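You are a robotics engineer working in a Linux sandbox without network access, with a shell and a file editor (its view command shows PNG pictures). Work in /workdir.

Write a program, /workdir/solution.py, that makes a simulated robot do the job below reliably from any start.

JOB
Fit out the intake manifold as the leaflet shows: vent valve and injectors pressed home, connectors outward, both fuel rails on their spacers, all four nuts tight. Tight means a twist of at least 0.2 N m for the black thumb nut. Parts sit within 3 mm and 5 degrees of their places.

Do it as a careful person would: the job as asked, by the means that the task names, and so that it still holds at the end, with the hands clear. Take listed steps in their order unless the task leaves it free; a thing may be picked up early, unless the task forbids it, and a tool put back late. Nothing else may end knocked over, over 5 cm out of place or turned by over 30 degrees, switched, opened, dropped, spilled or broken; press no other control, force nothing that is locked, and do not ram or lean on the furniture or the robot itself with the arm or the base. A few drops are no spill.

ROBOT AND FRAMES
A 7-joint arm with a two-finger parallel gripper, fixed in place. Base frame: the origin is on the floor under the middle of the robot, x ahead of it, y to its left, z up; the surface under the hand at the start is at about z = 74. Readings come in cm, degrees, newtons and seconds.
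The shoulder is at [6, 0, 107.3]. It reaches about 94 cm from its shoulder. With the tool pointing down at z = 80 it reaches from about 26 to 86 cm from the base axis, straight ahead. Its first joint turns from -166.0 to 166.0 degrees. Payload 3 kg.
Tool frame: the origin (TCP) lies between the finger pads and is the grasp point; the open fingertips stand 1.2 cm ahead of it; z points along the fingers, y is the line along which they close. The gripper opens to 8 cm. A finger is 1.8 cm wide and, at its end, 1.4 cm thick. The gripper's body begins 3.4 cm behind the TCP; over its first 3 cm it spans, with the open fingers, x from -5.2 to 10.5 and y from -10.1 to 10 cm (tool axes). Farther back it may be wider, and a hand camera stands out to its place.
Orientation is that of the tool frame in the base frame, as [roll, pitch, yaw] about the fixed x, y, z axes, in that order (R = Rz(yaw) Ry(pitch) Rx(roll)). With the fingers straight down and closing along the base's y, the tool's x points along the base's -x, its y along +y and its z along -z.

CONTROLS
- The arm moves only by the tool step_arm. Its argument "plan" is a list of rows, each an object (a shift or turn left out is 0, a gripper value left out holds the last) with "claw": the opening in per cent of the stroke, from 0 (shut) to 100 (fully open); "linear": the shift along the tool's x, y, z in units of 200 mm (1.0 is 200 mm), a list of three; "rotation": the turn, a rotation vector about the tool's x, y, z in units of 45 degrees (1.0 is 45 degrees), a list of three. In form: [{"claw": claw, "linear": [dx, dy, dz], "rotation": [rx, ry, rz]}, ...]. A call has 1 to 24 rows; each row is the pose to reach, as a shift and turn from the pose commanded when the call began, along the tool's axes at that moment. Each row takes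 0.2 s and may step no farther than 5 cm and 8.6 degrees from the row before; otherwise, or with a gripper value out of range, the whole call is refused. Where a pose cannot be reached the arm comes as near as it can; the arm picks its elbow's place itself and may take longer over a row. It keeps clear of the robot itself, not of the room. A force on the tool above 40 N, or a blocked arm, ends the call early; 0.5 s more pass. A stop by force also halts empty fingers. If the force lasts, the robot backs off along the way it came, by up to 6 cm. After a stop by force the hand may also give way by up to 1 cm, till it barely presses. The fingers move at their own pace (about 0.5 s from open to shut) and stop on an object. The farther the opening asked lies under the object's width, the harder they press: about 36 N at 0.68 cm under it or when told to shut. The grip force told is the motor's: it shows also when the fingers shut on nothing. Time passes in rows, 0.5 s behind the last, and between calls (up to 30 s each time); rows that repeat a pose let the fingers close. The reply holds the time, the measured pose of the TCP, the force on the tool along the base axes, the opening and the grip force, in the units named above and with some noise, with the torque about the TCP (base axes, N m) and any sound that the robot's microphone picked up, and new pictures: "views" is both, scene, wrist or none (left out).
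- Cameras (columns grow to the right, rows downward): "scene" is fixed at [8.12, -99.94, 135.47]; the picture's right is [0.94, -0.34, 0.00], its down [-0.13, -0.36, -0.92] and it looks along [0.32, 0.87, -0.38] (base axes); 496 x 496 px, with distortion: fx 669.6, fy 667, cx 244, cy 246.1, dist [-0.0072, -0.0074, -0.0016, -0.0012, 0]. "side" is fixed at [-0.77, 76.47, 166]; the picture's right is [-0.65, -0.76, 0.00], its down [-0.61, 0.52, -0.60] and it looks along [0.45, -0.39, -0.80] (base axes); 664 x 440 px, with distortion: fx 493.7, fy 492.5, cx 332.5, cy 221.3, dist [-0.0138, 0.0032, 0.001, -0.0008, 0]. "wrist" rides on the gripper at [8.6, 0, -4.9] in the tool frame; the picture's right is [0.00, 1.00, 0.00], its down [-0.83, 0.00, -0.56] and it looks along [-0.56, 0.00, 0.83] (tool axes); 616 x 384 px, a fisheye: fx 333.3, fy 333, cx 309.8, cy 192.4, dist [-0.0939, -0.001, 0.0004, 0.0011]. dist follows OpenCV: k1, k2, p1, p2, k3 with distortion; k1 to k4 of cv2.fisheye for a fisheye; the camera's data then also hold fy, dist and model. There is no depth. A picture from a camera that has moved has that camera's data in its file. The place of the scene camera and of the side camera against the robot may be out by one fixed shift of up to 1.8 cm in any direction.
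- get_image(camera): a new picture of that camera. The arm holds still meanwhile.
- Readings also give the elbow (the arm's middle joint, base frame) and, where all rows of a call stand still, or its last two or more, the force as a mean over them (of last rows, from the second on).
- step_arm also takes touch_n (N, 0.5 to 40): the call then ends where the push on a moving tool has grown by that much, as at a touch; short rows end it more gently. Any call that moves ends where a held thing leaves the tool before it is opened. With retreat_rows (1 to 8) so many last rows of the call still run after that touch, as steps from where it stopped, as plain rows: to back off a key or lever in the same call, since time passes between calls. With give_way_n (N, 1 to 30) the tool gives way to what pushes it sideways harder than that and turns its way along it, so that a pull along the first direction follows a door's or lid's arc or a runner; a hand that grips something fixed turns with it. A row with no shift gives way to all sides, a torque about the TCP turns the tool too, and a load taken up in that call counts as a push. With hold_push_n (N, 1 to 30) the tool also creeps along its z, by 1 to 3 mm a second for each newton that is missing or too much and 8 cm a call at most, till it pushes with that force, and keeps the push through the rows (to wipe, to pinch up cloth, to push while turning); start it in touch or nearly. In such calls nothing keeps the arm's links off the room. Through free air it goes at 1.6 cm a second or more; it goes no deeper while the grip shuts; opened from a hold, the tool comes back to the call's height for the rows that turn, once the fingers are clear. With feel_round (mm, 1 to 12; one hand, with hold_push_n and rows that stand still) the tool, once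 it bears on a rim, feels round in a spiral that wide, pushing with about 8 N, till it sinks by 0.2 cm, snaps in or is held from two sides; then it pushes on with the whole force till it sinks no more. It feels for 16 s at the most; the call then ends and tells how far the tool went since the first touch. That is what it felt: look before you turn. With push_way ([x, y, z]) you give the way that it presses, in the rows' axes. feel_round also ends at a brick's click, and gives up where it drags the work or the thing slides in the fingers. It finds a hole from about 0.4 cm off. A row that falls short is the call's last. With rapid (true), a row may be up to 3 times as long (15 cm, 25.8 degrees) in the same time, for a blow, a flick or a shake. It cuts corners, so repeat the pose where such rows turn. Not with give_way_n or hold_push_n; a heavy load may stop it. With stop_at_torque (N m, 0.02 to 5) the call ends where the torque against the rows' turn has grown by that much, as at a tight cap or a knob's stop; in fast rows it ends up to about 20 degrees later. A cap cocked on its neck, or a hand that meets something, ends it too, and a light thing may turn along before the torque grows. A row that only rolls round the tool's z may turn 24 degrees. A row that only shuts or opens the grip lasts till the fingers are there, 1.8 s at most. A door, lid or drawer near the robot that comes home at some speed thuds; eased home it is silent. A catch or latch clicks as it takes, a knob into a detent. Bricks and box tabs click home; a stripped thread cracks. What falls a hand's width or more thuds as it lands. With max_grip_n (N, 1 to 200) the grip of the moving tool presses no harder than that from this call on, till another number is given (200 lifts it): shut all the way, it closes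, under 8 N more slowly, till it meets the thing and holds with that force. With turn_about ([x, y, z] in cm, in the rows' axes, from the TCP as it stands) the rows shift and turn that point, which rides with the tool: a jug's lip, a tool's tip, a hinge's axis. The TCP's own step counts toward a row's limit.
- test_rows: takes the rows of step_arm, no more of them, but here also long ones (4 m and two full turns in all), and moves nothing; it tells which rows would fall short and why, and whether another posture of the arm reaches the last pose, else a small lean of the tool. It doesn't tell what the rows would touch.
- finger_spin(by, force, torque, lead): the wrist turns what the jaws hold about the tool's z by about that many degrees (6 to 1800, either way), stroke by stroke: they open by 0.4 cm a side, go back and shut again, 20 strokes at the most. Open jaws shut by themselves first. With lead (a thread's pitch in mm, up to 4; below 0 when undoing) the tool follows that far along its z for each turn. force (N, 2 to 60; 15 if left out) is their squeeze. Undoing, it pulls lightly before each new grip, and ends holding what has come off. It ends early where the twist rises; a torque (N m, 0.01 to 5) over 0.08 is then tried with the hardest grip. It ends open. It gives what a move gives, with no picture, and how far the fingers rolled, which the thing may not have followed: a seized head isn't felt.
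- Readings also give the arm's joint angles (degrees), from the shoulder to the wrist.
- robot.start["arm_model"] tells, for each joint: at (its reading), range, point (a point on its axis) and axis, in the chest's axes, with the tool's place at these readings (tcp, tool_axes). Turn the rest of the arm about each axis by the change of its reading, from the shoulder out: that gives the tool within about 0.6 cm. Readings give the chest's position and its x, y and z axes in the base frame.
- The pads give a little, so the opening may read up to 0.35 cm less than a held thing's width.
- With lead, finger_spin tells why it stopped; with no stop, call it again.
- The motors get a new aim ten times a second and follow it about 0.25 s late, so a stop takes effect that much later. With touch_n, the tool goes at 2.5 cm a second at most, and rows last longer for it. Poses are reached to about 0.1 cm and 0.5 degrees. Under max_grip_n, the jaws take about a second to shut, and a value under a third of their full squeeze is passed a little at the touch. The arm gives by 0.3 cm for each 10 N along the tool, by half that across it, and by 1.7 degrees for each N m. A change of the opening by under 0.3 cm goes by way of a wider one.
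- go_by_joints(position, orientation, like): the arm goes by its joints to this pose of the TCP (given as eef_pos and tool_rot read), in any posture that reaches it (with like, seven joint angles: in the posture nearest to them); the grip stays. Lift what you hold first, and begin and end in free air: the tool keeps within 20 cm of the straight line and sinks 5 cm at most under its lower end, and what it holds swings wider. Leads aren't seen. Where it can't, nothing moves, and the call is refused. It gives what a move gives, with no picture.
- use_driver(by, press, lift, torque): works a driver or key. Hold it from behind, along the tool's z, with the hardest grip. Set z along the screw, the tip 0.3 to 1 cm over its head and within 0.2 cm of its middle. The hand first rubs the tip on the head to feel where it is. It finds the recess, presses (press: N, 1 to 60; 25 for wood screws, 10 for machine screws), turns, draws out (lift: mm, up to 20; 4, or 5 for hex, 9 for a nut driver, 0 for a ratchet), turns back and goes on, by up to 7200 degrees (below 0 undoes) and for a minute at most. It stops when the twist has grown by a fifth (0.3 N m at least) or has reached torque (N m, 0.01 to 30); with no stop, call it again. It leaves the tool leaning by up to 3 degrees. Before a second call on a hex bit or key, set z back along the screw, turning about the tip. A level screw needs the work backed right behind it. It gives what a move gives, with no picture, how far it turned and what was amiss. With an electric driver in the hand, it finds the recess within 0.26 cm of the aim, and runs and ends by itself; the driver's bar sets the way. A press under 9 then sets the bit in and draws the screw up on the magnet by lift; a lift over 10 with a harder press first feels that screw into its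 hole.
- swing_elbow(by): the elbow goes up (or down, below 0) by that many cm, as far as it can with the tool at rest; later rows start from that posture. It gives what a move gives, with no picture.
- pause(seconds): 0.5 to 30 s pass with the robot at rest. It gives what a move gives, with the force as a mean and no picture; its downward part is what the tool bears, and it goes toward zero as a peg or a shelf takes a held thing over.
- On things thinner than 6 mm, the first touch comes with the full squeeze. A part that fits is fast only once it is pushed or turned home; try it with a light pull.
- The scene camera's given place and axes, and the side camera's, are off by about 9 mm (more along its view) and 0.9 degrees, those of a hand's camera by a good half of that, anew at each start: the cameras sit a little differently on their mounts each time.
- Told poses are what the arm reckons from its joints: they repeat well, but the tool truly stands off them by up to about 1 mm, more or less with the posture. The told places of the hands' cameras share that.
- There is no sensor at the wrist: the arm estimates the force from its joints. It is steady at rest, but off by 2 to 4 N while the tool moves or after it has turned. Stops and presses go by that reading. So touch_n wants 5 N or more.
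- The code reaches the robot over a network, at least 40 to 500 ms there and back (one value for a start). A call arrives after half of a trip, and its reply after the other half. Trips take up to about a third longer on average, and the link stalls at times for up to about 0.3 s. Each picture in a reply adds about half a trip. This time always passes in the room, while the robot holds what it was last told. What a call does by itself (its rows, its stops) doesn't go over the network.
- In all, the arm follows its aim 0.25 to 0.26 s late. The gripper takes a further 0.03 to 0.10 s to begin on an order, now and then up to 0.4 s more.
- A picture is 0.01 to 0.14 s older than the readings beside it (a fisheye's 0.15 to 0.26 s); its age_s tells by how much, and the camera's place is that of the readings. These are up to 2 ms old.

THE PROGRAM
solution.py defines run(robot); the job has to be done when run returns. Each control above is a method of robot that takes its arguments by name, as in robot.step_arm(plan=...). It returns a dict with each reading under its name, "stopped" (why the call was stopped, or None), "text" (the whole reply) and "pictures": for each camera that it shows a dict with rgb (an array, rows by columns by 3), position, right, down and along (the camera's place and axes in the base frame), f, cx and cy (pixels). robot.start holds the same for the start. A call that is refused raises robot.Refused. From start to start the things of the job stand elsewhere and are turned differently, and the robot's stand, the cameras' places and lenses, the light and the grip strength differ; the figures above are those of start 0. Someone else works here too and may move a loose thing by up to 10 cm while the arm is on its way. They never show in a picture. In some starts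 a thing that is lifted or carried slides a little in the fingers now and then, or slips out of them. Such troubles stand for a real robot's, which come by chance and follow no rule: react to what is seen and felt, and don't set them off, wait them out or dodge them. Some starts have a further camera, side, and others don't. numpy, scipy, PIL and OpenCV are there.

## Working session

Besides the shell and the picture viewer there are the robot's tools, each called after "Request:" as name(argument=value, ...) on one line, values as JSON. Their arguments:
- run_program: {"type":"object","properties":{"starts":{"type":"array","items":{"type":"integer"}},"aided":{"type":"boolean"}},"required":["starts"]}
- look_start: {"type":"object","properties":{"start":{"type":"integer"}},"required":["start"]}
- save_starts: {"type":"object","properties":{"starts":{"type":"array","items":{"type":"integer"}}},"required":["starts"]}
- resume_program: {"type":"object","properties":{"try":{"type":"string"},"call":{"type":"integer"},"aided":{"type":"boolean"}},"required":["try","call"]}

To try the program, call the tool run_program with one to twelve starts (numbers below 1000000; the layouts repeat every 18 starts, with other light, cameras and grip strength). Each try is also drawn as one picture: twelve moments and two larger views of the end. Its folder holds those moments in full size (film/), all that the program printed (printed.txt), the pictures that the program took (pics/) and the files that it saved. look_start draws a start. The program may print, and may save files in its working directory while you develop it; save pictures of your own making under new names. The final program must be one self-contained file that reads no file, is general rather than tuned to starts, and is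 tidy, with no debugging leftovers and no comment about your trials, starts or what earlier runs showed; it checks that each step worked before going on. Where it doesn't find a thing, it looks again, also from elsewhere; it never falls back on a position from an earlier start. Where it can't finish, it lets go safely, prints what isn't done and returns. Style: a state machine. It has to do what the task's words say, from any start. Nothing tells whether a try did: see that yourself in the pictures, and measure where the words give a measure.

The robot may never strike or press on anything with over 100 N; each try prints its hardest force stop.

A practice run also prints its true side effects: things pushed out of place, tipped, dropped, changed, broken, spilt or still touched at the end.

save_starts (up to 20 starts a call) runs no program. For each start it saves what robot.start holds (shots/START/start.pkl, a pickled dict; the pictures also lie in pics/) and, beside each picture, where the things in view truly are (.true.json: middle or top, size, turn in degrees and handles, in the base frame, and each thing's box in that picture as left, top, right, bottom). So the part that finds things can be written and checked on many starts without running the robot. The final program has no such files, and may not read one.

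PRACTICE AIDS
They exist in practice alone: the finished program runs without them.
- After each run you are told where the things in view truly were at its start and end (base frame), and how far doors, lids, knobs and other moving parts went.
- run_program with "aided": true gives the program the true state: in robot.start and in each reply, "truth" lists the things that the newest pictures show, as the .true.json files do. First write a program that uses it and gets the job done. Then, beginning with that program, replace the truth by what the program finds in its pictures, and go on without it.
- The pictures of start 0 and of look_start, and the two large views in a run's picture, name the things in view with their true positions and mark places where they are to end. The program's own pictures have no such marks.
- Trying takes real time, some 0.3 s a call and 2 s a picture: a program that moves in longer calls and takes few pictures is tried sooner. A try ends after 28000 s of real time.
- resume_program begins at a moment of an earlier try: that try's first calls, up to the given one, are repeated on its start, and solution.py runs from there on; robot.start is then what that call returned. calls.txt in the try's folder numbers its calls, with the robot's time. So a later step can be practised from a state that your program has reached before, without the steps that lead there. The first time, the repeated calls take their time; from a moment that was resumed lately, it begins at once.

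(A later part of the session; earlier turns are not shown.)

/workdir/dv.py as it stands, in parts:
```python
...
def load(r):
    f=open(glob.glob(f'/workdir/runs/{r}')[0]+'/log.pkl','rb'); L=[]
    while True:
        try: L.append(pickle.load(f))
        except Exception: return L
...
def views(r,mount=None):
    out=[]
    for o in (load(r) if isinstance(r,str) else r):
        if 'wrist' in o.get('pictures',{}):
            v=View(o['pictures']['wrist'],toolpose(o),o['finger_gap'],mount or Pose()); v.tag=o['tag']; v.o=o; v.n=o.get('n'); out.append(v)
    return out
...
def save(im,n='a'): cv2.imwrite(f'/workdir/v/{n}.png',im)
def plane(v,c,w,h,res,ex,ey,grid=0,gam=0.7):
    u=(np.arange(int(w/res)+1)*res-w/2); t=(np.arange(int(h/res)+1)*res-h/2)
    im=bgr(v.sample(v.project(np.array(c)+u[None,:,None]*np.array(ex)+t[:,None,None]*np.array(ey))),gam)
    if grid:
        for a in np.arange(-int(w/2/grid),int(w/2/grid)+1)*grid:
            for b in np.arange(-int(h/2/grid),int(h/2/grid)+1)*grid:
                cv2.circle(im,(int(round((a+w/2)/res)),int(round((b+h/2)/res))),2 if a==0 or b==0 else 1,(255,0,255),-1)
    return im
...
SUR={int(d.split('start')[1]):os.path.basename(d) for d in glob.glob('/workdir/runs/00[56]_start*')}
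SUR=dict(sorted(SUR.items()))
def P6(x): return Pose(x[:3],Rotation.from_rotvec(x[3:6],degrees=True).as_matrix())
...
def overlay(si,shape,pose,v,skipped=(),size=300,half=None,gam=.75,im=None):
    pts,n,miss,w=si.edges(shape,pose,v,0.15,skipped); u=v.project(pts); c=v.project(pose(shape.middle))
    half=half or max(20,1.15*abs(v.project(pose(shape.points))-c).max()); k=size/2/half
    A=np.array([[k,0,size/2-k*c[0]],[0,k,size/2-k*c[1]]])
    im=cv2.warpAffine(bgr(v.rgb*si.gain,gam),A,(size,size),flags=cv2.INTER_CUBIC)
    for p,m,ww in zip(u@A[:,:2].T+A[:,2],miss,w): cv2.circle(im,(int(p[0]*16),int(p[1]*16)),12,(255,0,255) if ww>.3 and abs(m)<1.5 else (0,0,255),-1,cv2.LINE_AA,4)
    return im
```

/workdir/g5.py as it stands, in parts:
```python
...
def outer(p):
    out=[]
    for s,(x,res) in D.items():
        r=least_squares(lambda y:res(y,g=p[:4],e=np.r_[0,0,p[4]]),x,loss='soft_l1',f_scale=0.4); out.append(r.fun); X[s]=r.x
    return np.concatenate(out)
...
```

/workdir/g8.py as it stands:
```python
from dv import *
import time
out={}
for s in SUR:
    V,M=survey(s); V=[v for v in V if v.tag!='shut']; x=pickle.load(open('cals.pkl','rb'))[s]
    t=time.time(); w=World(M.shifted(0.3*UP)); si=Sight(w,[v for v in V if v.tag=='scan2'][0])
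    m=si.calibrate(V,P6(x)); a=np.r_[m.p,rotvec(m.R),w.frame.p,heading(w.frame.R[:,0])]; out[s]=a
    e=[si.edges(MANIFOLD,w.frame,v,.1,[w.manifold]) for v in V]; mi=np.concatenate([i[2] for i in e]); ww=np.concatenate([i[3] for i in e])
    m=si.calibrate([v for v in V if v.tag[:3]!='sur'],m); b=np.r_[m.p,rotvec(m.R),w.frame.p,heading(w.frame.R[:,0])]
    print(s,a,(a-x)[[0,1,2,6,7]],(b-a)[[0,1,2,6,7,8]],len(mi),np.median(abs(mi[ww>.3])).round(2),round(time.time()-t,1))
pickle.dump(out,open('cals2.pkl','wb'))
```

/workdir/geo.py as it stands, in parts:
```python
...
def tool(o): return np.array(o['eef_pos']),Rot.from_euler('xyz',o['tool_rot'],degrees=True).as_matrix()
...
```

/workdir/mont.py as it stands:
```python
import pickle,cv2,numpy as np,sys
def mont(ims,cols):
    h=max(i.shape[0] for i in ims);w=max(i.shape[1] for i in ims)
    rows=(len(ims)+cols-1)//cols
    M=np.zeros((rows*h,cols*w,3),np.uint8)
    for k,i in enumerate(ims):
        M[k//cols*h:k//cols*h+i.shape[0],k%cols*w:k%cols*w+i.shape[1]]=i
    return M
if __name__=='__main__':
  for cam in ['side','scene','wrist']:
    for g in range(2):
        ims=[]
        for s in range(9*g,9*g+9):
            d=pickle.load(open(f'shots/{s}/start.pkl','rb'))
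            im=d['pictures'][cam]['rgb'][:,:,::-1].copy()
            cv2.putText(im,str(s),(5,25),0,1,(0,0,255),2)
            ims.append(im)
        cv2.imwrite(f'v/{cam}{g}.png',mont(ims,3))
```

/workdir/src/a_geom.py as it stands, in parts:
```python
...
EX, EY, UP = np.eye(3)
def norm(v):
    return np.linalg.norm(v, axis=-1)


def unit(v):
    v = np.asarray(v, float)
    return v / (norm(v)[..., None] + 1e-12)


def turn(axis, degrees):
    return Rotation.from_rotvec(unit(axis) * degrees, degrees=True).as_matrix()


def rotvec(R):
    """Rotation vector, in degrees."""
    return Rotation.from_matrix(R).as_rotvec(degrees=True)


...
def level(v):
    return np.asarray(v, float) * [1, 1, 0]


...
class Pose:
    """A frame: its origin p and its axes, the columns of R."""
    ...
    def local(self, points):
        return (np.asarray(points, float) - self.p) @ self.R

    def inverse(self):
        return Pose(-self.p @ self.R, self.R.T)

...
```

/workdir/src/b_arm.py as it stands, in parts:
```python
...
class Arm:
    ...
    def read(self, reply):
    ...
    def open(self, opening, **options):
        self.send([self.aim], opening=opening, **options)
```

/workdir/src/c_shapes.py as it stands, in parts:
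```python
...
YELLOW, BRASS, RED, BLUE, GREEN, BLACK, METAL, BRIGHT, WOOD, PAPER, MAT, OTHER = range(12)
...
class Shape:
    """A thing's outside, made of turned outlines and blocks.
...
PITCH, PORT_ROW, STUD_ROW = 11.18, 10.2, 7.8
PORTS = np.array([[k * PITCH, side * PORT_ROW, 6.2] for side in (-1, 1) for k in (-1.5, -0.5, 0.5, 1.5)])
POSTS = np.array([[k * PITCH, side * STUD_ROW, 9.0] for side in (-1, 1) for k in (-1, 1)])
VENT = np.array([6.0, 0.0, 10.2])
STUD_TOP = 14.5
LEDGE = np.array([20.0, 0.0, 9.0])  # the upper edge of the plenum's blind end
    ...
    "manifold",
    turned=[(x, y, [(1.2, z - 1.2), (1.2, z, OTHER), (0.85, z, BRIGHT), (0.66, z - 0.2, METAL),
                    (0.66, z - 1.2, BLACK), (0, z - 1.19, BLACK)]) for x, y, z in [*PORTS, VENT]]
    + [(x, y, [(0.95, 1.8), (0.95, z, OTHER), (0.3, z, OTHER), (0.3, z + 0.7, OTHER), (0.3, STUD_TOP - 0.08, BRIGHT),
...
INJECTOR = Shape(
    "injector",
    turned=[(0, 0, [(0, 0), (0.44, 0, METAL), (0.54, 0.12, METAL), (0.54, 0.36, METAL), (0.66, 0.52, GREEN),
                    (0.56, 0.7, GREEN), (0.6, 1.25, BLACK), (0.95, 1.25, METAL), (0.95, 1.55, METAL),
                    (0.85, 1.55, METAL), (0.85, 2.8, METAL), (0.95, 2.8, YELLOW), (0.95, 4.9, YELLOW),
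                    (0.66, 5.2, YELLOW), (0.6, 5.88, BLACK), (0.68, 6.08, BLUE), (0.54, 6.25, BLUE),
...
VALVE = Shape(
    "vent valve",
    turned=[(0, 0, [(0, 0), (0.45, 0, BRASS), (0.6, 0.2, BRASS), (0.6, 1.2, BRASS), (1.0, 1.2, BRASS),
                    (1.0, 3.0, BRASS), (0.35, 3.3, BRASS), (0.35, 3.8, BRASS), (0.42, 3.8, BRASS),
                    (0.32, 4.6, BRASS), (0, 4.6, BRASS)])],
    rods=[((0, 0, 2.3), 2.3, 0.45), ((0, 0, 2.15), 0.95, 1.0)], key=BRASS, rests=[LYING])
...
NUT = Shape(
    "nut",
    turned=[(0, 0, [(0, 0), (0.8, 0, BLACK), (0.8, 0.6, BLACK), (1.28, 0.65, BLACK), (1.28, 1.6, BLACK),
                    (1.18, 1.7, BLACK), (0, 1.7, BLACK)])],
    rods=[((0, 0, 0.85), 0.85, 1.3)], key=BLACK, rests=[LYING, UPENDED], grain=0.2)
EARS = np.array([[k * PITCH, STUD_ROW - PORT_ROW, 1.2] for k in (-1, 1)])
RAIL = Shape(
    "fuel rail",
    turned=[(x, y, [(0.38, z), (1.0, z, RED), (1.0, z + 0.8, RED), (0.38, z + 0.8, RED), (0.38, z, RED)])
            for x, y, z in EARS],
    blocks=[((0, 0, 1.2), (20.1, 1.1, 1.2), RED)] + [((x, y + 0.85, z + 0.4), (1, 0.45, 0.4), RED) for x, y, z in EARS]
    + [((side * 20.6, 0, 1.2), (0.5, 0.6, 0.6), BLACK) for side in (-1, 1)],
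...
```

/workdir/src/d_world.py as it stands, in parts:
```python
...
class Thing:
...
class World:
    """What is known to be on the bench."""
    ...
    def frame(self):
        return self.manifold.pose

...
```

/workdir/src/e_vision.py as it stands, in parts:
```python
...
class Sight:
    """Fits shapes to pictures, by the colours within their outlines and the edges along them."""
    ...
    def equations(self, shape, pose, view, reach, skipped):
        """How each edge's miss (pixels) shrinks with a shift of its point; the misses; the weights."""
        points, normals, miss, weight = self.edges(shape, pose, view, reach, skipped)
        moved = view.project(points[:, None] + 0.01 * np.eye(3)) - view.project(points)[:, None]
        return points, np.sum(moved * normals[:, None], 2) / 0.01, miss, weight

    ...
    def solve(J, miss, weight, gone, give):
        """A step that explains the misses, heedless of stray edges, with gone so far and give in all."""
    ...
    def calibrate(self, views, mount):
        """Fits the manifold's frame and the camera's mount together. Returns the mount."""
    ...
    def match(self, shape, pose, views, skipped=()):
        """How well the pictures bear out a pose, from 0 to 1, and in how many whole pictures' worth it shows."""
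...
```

```bash
cd /workdir && cat >> dv.py <<'E'
def scene(s):
    x=pickle.load(open('/workdir/cals2.pkl','rb'))[s]
    V=[v for v in views(SUR[s],P6(x)) if v.tag!='shut']; w=World(Pose(x[6:9],turn(UP,x[9])))
    return V,w,Sight(w,[v for v in V if v.tag=='scan2'][0]),P6(x)
E
cat > g9.py <<'E'
from dv import *
names='pitch row top ventu venttop studu studrow studtop ro rc rb depth rs'.split(); H=0; B=0
for s in SUR:
    V,w,si,m=scene(s); m=si.calibrate(V,m); rows=[]
    for v in V:
        P,pull,miss,wt=si.equations(MANIFOLD,w.frame,v,.1,[w.manifold]); L=w.frame.local(P); g=pull@w.frame.R
        C=np.r_[PORTS,[VENT],POSTS]; k=norm(L[:,None,:2]-C[:,:2]).argmin(1); d=level(L-C[k]); r=norm(d); gr=np.sum(g*unit(d),1); po=k<8; ve=k==8; st=k>8
        E=np.c_[po*g[:,0]*C[k,0]/PITCH,po*g[:,1]*np.sign(C[k,1]),po*g[:,2],ve*g[:,0],ve*g[:,2],st*g[:,0]*np.sign(C[k,0]),st*g[:,1]*np.sign(C[k,1]),st*(L[:,2]>STUD_TOP-.12)*g[:,2],
          ~st*(r>1.05)*gr,~st*(abs(r-.87)<.1)*gr,~st*(r<.76)*gr,~st*(r<.76)*g[:,2],st*gr]
        J=np.c_[pull[:,:2],np.radians(np.cross(P-w.frame.p,pull))[:,2],-pull@v.pose.R,-np.radians(np.cross(P-v.pose.p,pull))@v.pose.R]
        rows.append((np.c_[E,J],miss+pull[:,2]*(w.bench-74),wt*~(st&(L[:,2]<9.75))/(1+(miss/.8)**2)))
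    J,e,wt=(np.concatenate(c) for c in zip(*rows)); A=J.T@(J*wt[:,None]); b=J.T@(wt*e); n=len(names)
    K=A[:n,n:]@np.linalg.inv(A[n:,n:]); h=A[:n,:n]-K@A[n:,:n]; bb=b[:n]-K@b[n:]; H=H+h; B=B+bb
    if s<6: print(s,np.linalg.solve(h,bb))
print(dict(zip(names,np.linalg.solve(H,B).round(3).tolist())))
V,w,si,m=scene(1); W={v.tag:v for v in views('008_start1',m)}
def ov(v,X,half=70):
    class Sh: pass
    import copy; sh=copy.copy(MANIFOLD); sh.middle=np.array(X); return overlay(si,sh,w.frame,v,[w.manifold],half=half,size=380)
ims=[ov(W['v4'],VENT,50)]
V,w,si,m=scene(0); W={v.tag:v for v in views('007_start0',m)}
ims+=[ov(W['v7'],VENT,40),ov(W['v7'],POSTS[1]+3*UP),ov([v for v in V if v.tag=='cal3'][0],PORTS[1],25)]
save(mont(ims,4))
E
python g9.py
```

```text
0 [ 0.    0.01  0.11  0.    0.11 -0.01 -0.01 -0.15  0.    0.08  0.03  0.04 -0.01]
1 [-0.    0.    0.07 -0.    0.05  0.    0.01 -0.1   0.01  0.02  0.01  0.05 -0.01]
2 [ 0.    0.    0.08  0.    0.08 -0.01 -0.   -0.12 -0.01  0.11  0.04  0.03 -0.02]
3 [ 0.    0.01  0.16 -0.    0.15  0.01 -0.   -0.11  0.    0.06  0.03  0.05 -0.01]
4 [ 0.02  0.02  0.16  0.    0.16  0.01  0.01 -0.06  0.    0.04  0.03  0.04 -0.01]
5 [ 0.01  0.01  0.12  0.    0.12 -0.01 -0.   -0.09  0.01  0.03  0.02  0.04 -0.01]
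{'pitch': 0.004, 'row': 0.01, 'top': 0.109, 'ventu': -0.001, 'venttop': 0.104, 'studu': 0.0, 'studrow': 0.0, 'studtop': -0.108, 'ro': 0.003, 'rc': 0.05, 'rb': 0.026, 'depth': 0.041, 'rs': -0.007}
```

View /workdir/v/a.png

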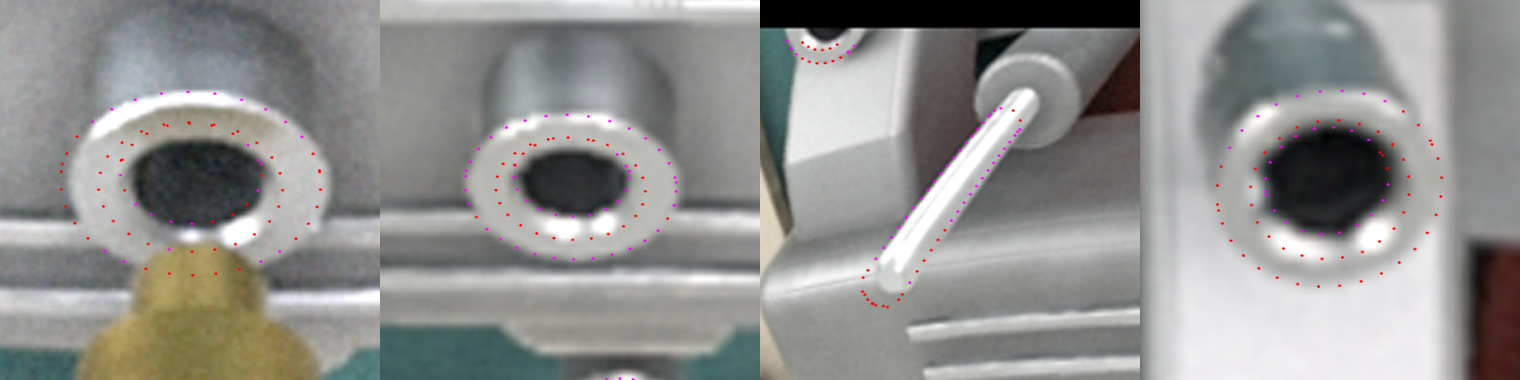

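```bash
cd /workdir && python - <<'E'
s=open('src/c_shapes.py').read()
s=s.replace("side * PORT_ROW, 6.2]","side * PORT_ROW, 6.3]").replace("[6.0, 0.0, 10.2]","[6.0, 0.0, 10.3]").replace("STUD_TOP = 14.5","STUD_TOP = 14.3")
s=s.replace('''(1.2, z, OTHER), (0.85, z, BRIGHT), (0.66, z - 0.2, METAL),
                    (0.66, z - 1.2, BLACK), (0, z - 1.19, BLACK)]) for x, y, z in [*PORTS, VENT]]''','''(1.2, z, OTHER), (bore + 0.22, z, BRIGHT), (bore, z - 0.25, BRIGHT),
                    (bore, z - 1.2, BLACK), (0, z - 1.19, BLACK)])
            for (x, y, z), bore in zip([VENT, *PORTS], [0.6] + 8 * [0.69])]''')
open('src/c_shapes.py','w').write(s)
s=open('g9.py').read()
s=s.replace("depth rs'","depth rs vb'").replace("st*gr]","st*gr,ve*(r<.76)*gr]").replace("(abs(r-.87)<.1)*gr","(abs(r-.87)<.1)*gr+1e-3*np.random.randn(len(r))")
open('g9.py','w').write(s[:s.index('V,w,si,m=scene(1)')])
E
python g8.py | cut -c1-150 | head -5; python g9.py | tail -1
cat > g10.py <<'E'
from dv import *
ims=[]
V,w,si,m=scene(1); W={v.tag:v for v in views('008_start1',m)}
P=si.fit(VALVE,Pose([76.48,17.22,74]),[W['v0'],W['v1'],W['v2']],RESTING); print(P.p,si.match(VALVE,P,[W['v0'],W['v1']]))
def side(v,P,wd,h,res=0.0125):
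    ex=unit(np.cross(P.axis,v.pose.p-P.p)); return plane(v,P([0,0,h/2-.5]),wd,h,res,ex,-P.axis,grid=.5,gam=.55)
ims+=[overlay(si,VALVE,P,W[t],size=440) for t in('v0','v1')]+[overlay(si,VALVE,w.frame@Pose(VENT-1.2*UP),W['v7'],size=440)]
V,w,si,m=scene(0); W={v.tag:v for v in views('007_start0',m)}
P=si.fit(RAIL,Pose([72.05,0.55,74],turn(UP,88)),V[5:]+[W['rail1']],RESTING,reaches=(1,.5,.3,.15,.1)); print(P.p,rotvec(P.R),si.match(RAIL,P,V))
import copy; sh=copy.copy(RAIL); sh.middle=EARS[0]; ims.append(overlay(si,sh,P,W['rail1'],size=440,half=75))
W={v.tag:v for v in views('007_start18')}; si=Sight(w,W['start']); si.gain=si.gain
P=Pose([58.8,-25.4,74]); P=si.fit(NUT,P,[W['n0']],(1,1,1,.1,.1,.1),reaches=(1,.5,.3,.15,.1)); ims.append(overlay(si,NUT,P,W['n0'],size=440))
for r,n,p,R in(('008_start18',15,[3.1,.85,2.7],turn(EY,-126)@turn(UP,180)),('009_start36',20,[-.3,-.8,3.6],turn(EY,180-6)),('009_start36',7,[-3.9,-.8,.5],turn(EY,90))):
    v=[v for v in views(r) if v.n==n][0]; si=Sight(w,views(r)[0])
    P=si.fit(INJECTOR,v.tool@Pose(p,R),[v],FREE,reaches=(.7,.7,.5,.5,.3,.15,.1)); ims.append(overlay(si,INJECTOR,P,v,size=440,half=100)); print((v.tool.inverse()@P).p,si.match(INJECTOR,P,[v]))
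save(mont(ims,4))
E
python g10.py
```

```text
0 [  0.6    0.35  -0.2   -0.14  -0.47   0.09  50.94  24.13  74.05 -89.86] [ 0.02 -0.03 -0.01 -0.01 -0.  ] [ 0.03  0.02 -0.02  0.   -0.    0.02] 6850 0
1 [  0.25  -0.2    0.87  -0.27   0.15   0.05  40.14  38.86  74.   -45.02] [ 0.07 -0.17 -0.06 -0.01 -0.02] [-0.02  0.06 -0.02 -0.   -0.01  0.01] 6965 0
2 [  0.07  -0.19  -0.18  -0.58  -0.12   0.1   57.92  28.2   74.   -45.05] [-0.02 -0.06  0.05 -0.    0.02] [-0.07  0.02  0.02 -0.    0.   -0.05] 6523 0
3 [  -0.51    0.24   -1.13   -0.47    0.2     0.03   24.67  -47.41   74.08 -135.08] [-0.02  0.02  0.   -0.01 -0.  ] [-0.04 -0.    0.04  0.01 -0.   -0.
4 [  0.18   0.06   0.38  -0.05   0.36  -0.3   47.43  31.84  74.08 -45.02] [-0.    0.01 -0.04 -0.   -0.01] [-0.01 -0.03  0.05  0.   -0.   -0.02] 7112 0
{'pitch': 0.004, 'row': 0.012, 'top': -0.028, 'ventu': -0.003, 'venttop': -0.007, 'studu': 0.001, 'studrow': 0.0, 'studtop': -0.001, 'ro': 0.003, 'rc': -0.158, 'rb': 0.014, 'depth': 0.102, 'rs': -0.005, 'vb': -0.002}
[76.6  17.31 73.96] (np.float64(0.6216262171012341), np.float64(2.000001))
[72.16  0.66 73.97] [-0.4  -0.63 88.37] (np.float64(0.8275428841918795), np.float64(9.943099266605987))
[3.32 0.95 1.51] (np.float64(0.7408892334771032), np.float64(0.7926839268292684))
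[-0.5  -0.63  3.8 ] (np.float64(0.7131547283839567), np.float64(0.7948727948717949))
[-3.72 -0.56  0.55] (np.float64(0.7557417424084291), np.float64(0.8615394615384616))
```

View /workdir/v/a.png

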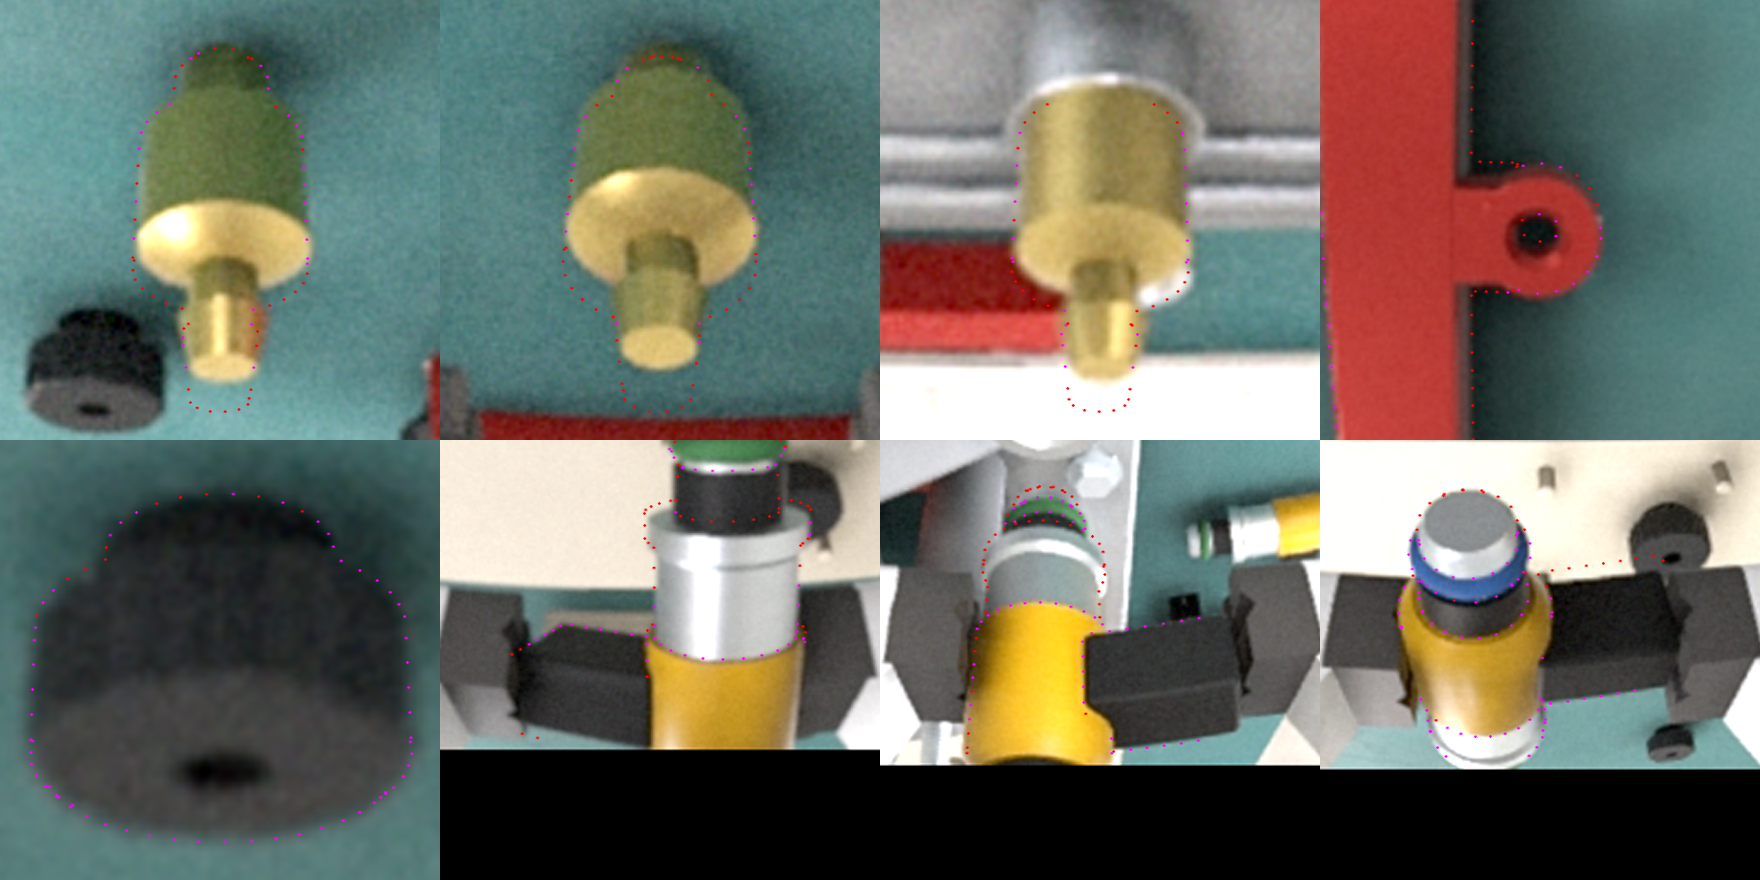

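```bash
cd /workdir && cat > shp.py <<'E'
from dv import *
def refine(line,blocks,obs,key,fixed=(),ties=(),iters=6,reach0=0.4):
    """line: [[r,z,mat]], blocks: [[lo3,hi3,mat]], obs: [si,views,pose,give]"""
    line=np.array(line,float); bl=np.array(blocks,float).reshape(-1,7); n=2*len(line)+6*len(bl)
    for it in range(iters):
        sh=Shape('x',turned=[(0,0,[tuple(l) for l in line])],blocks=[((b[:3]+b[3:6])/2,(b[3:6]-b[:3])/2,b[6]) for b in bl],rods=[((0,0,0),1,1)],key=key,grain=.12)
        H=np.eye(n)*300; B=np.zeros(n); reach=max(.1,reach0*.7**it); sc=[]
        for o in obs:
            si,V,P,give=o; P=o[2]=si.fit(sh,P,V,give,reaches=(reach,reach*.7))
            X,pull,miss,wt=(np.concatenate(c) for c in zip(*[si.equations(sh,P,v,reach,[si.world.manifold]) for v in V]))
            L=P.local(X); g=pull@P.R; q=np.c_[norm(L[:,:2]),L[:,2]]; a=line[:-1,:2]; d=line[1:,:2]-a
            t=np.clip(np.sum((q[:,None]-a)*d,2)/np.sum(d*d,1),0,1); dist=norm(q[:,None]-a-t[...,None]*d); k=dist.argmin(1); r=np.arange(len(k)); t=t[r,k]; on=dist[r,k]<.012
            E=np.zeros((len(k),n)); G=np.c_[np.sum(g*unit(level(L)),1),g[:,2]]
            for c in(0,1): E[r,2*k+c]+=on*(1-t)*G[:,c]; E[r,2*k+2+c]+=on*t*G[:,c]
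            for j,b in enumerate(bl):
                for c in range(6): E[:,2*len(line)+6*j+c]=~on*(abs(L[:,c%3]-b[c])<.012)*g[:,c%3]
            J=np.c_[E,pull,np.radians(np.cross(X-P(sh.middle),pull))]; wt=wt/(1+(miss/(reach*12))**2)
            A=J.T@(J*wt[:,None]); b=J.T@(wt*miss); A[n:,n:]+=np.diag(3/np.square(give)); K=A[:n,n:]@np.linalg.inv(A[n:,n:]); H+=A[:n,:n]-K@A[n:,:n]; B+=b[:n]-K@b[n:]
            sc.append(np.median(abs(miss[wt>.1])))
        x=np.r_[line[:,:2].ravel(),bl[:,:6].ravel()]
        for i in fixed: H[i,i]+=1e9
        for i,j,sg in ties:
            e=np.zeros(n); e[i]=1; e[j]=-sg; H+=1e8*np.outer(e,e); B-=1e8*e*(e@x)
        x+=np.linalg.solve(H,B); line[:,:2]=x[:2*len(line)].reshape(-1,2).round(3); bl[:,:6]=x[2*len(line):].reshape(-1,6).round(2)
    print(np.array(sc)); print([tuple(l) for l in line[:,:2].round(2).tolist()],bl); return sh
E
cat > g10.py <<'E'
from shp import *
ims=[]
V,w,si,m=scene(1); W={v.tag:v for v in views('008_start1',m)}; G=(.5,.5,.001,.01,.01,1)
obs=[[si,[W[t]],Pose([76.58,17.3,74]),G] for t in('v0','v1','v2')]+[[si,[W[t]],Pose(W[t].tool.p-3.24*UP),G] for t in('v3','v4')]+[[si,V[5:],Pose([76.58,17.3,74]),G]]
obs.append([si,[W[t] for t in('v0','v1','v2')],Pose([76.58,17.3,74]),G])
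obs.append([si,[W['v7']],w.frame@Pose(VENT-1.2*UP),(.02,.02,1,.01,.01,1)])
line=[(r,z,BRASS) for r,z in[(0,0),(.45,0),(.55,.2),(.55,1.1),(.97,1.1),(.97,2.8),(.35,3.1),(.35,3.5),(.45,3.5),(.34,4.35),(0,4.35)]]
sh=refine(line,[],obs,BRASS,fixed=(0,1,3,20),ties=[(4,6,1),(7,9,1),(8,10,1),(12,14,1),(15,17,1),(19,21,1)]); print([o[2].p for o in obs])
ims+=[overlay(si,sh,obs[k][2],obs[k][1][0],size=400) for k in(0,3,7)]
obs=[]
for r in('008_start18','009_start18','009_start36','008_start36'):
    VV=views(r); _,w,_,_=scene(0); si=Sight(w,VV[0]); w.things=[Thing(NUT,Pose())]
    for v in VV[1:]:
        ts=[t for t in v.o.get('truth',[]) if 'inj' in t['name'] and norm(np.array(t['centre'])-v.tool.p)<1.5]
        if not ts or v.tag=='p80.2' or v.n>50: continue
        t=ts[0]; a=180-t['tilt']; R=turn(EY,-a)@turn(UP,190) if '18' in r else turn(EY,a)@turn(UP,10)
        P=v.tool@Pose(R=R); P.p=np.array(t['centre'])-P.R@[0,.85,3.3]
        P=si.fit(INJECTOR,P,[v],FREE,reaches=(.7,.7,.5,.5,.3,.3,.15,.1)); mt=si.match(INJECTOR,P,[v])[0]
        if mt>.62: obs.append([si,[v],P,FREE])
print(len(obs))
line=[(0,0,METAL),(.42,0,METAL),(.52,.1,METAL),(.52,.36,METAL),(.6,.41,GREEN),(.65,.52,GREEN),(.6,.63,GREEN),(.52,.68,GREEN),(.52,.8,METAL),(.6,.8,BLACK),(.6,1.35,BLACK),(.92,1.35,METAL),(.92,1.6,METAL),(.85,1.6,METAL),(.85,2.8,METAL),(.95,2.85,YELLOW),(.95,4.9,YELLOW),(.7,5.2,YELLOW),(.6,5.2,YELLOW),(.6,5.88,BLACK),(.52,5.88,BLACK),(.52,5.92,METAL),(.6,5.97,BLUE),(.65,6.08,BLUE),(.6,6.19,BLUE),(.52,6.24,BLUE),(.52,6.5,METAL),(.42,6.6,METAL),(0,6.6,METAL)]
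n=2*len(line)
ties=[(2*k+c,2*k+2+c,1) for k in range(len(line)-1) for c in(0,1) if line[k][c]==line[k+1][c]]+[(n,n+3,-1),(6,14,1),(42,50,1)]
sh=refine(line,[(-.65,.6,3.3,.65,2.65,4.5,BLACK)],obs,YELLOW,fixed=(0,1,n-2,n-1,n+1,n+4,17,19),ties=ties,iters=7,reach0=.3)
ims+=[overlay(o[0],sh,o[2],o[1][0],size=400,half=125) for o in obs[::len(obs)//5+1]]
save(mont(ims,4))
E
time python g10.py
```

```text
[0.35 0.44 0.62 0.3  0.46 0.34 0.59 0.48]
[(0.0, -0.0), (0.54, -0.0), (0.55, 0.1), (0.55, 1.08), (0.98, 1.08), (0.98, 2.7), (0.4, 3.08), (0.4, 3.58), (0.49, 3.58), (0.35, 4.17), (0.0, 4.17)] []
[array([76.6 , 17.37, 74.  ]), array([76.43, 17.18, 74.  ]), array([76.65, 17.35, 74.  ]), array([76.48, 17.31, 91.74]), array([44.35, 34.7 , 85.39]), array([76.57, 17.28, 74.  ]), array([76.64, 17.35, 74.  ]), array([44.35, 34.63, 83.14])]
36
[0.23 0.26 0.28 0.22 0.32 0.31 0.3  0.28 0.3  0.23 0.22 0.27 0.41 0.26 0.27 0.24 0.47 0.25 0.45 0.18 0.27 0.23 0.26 0.25 0.23 0.24 0.2  0.17 0.21 0.19 0.2  0.15 0.18
 0.21 0.2  0.21]
[(-0.0, 0.0), (0.44, 0.0), (0.54, 0.12), (0.54, 0.36), (0.68, 0.47), (0.7, 0.53), (0.68, 0.64), (0.54, 0.69), (0.54, 0.8), (0.65, 0.8), (0.65, 1.46), (0.97, 1.46), (0.97, 1.75), (0.87, 1.75), (0.87, 2.96), (0.97, 3.02), (0.97, 4.96), (0.66, 5.33), (0.66, 5.33), (0.66, 6.11), (0.55, 6.11), (0.55, 5.94), (0.68, 6.16), (0.69, 6.16), (0.68, 6.24), (0.55, 6.38), (0.55, 6.6), (0.55, 6.6), (0.0, 6.6)] [[-0.68  0.6   3.46  0.68  2.65  4.58  5.  ]]
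real	0m6.266s
user	0m9.984s
sys	0m0.255s
```

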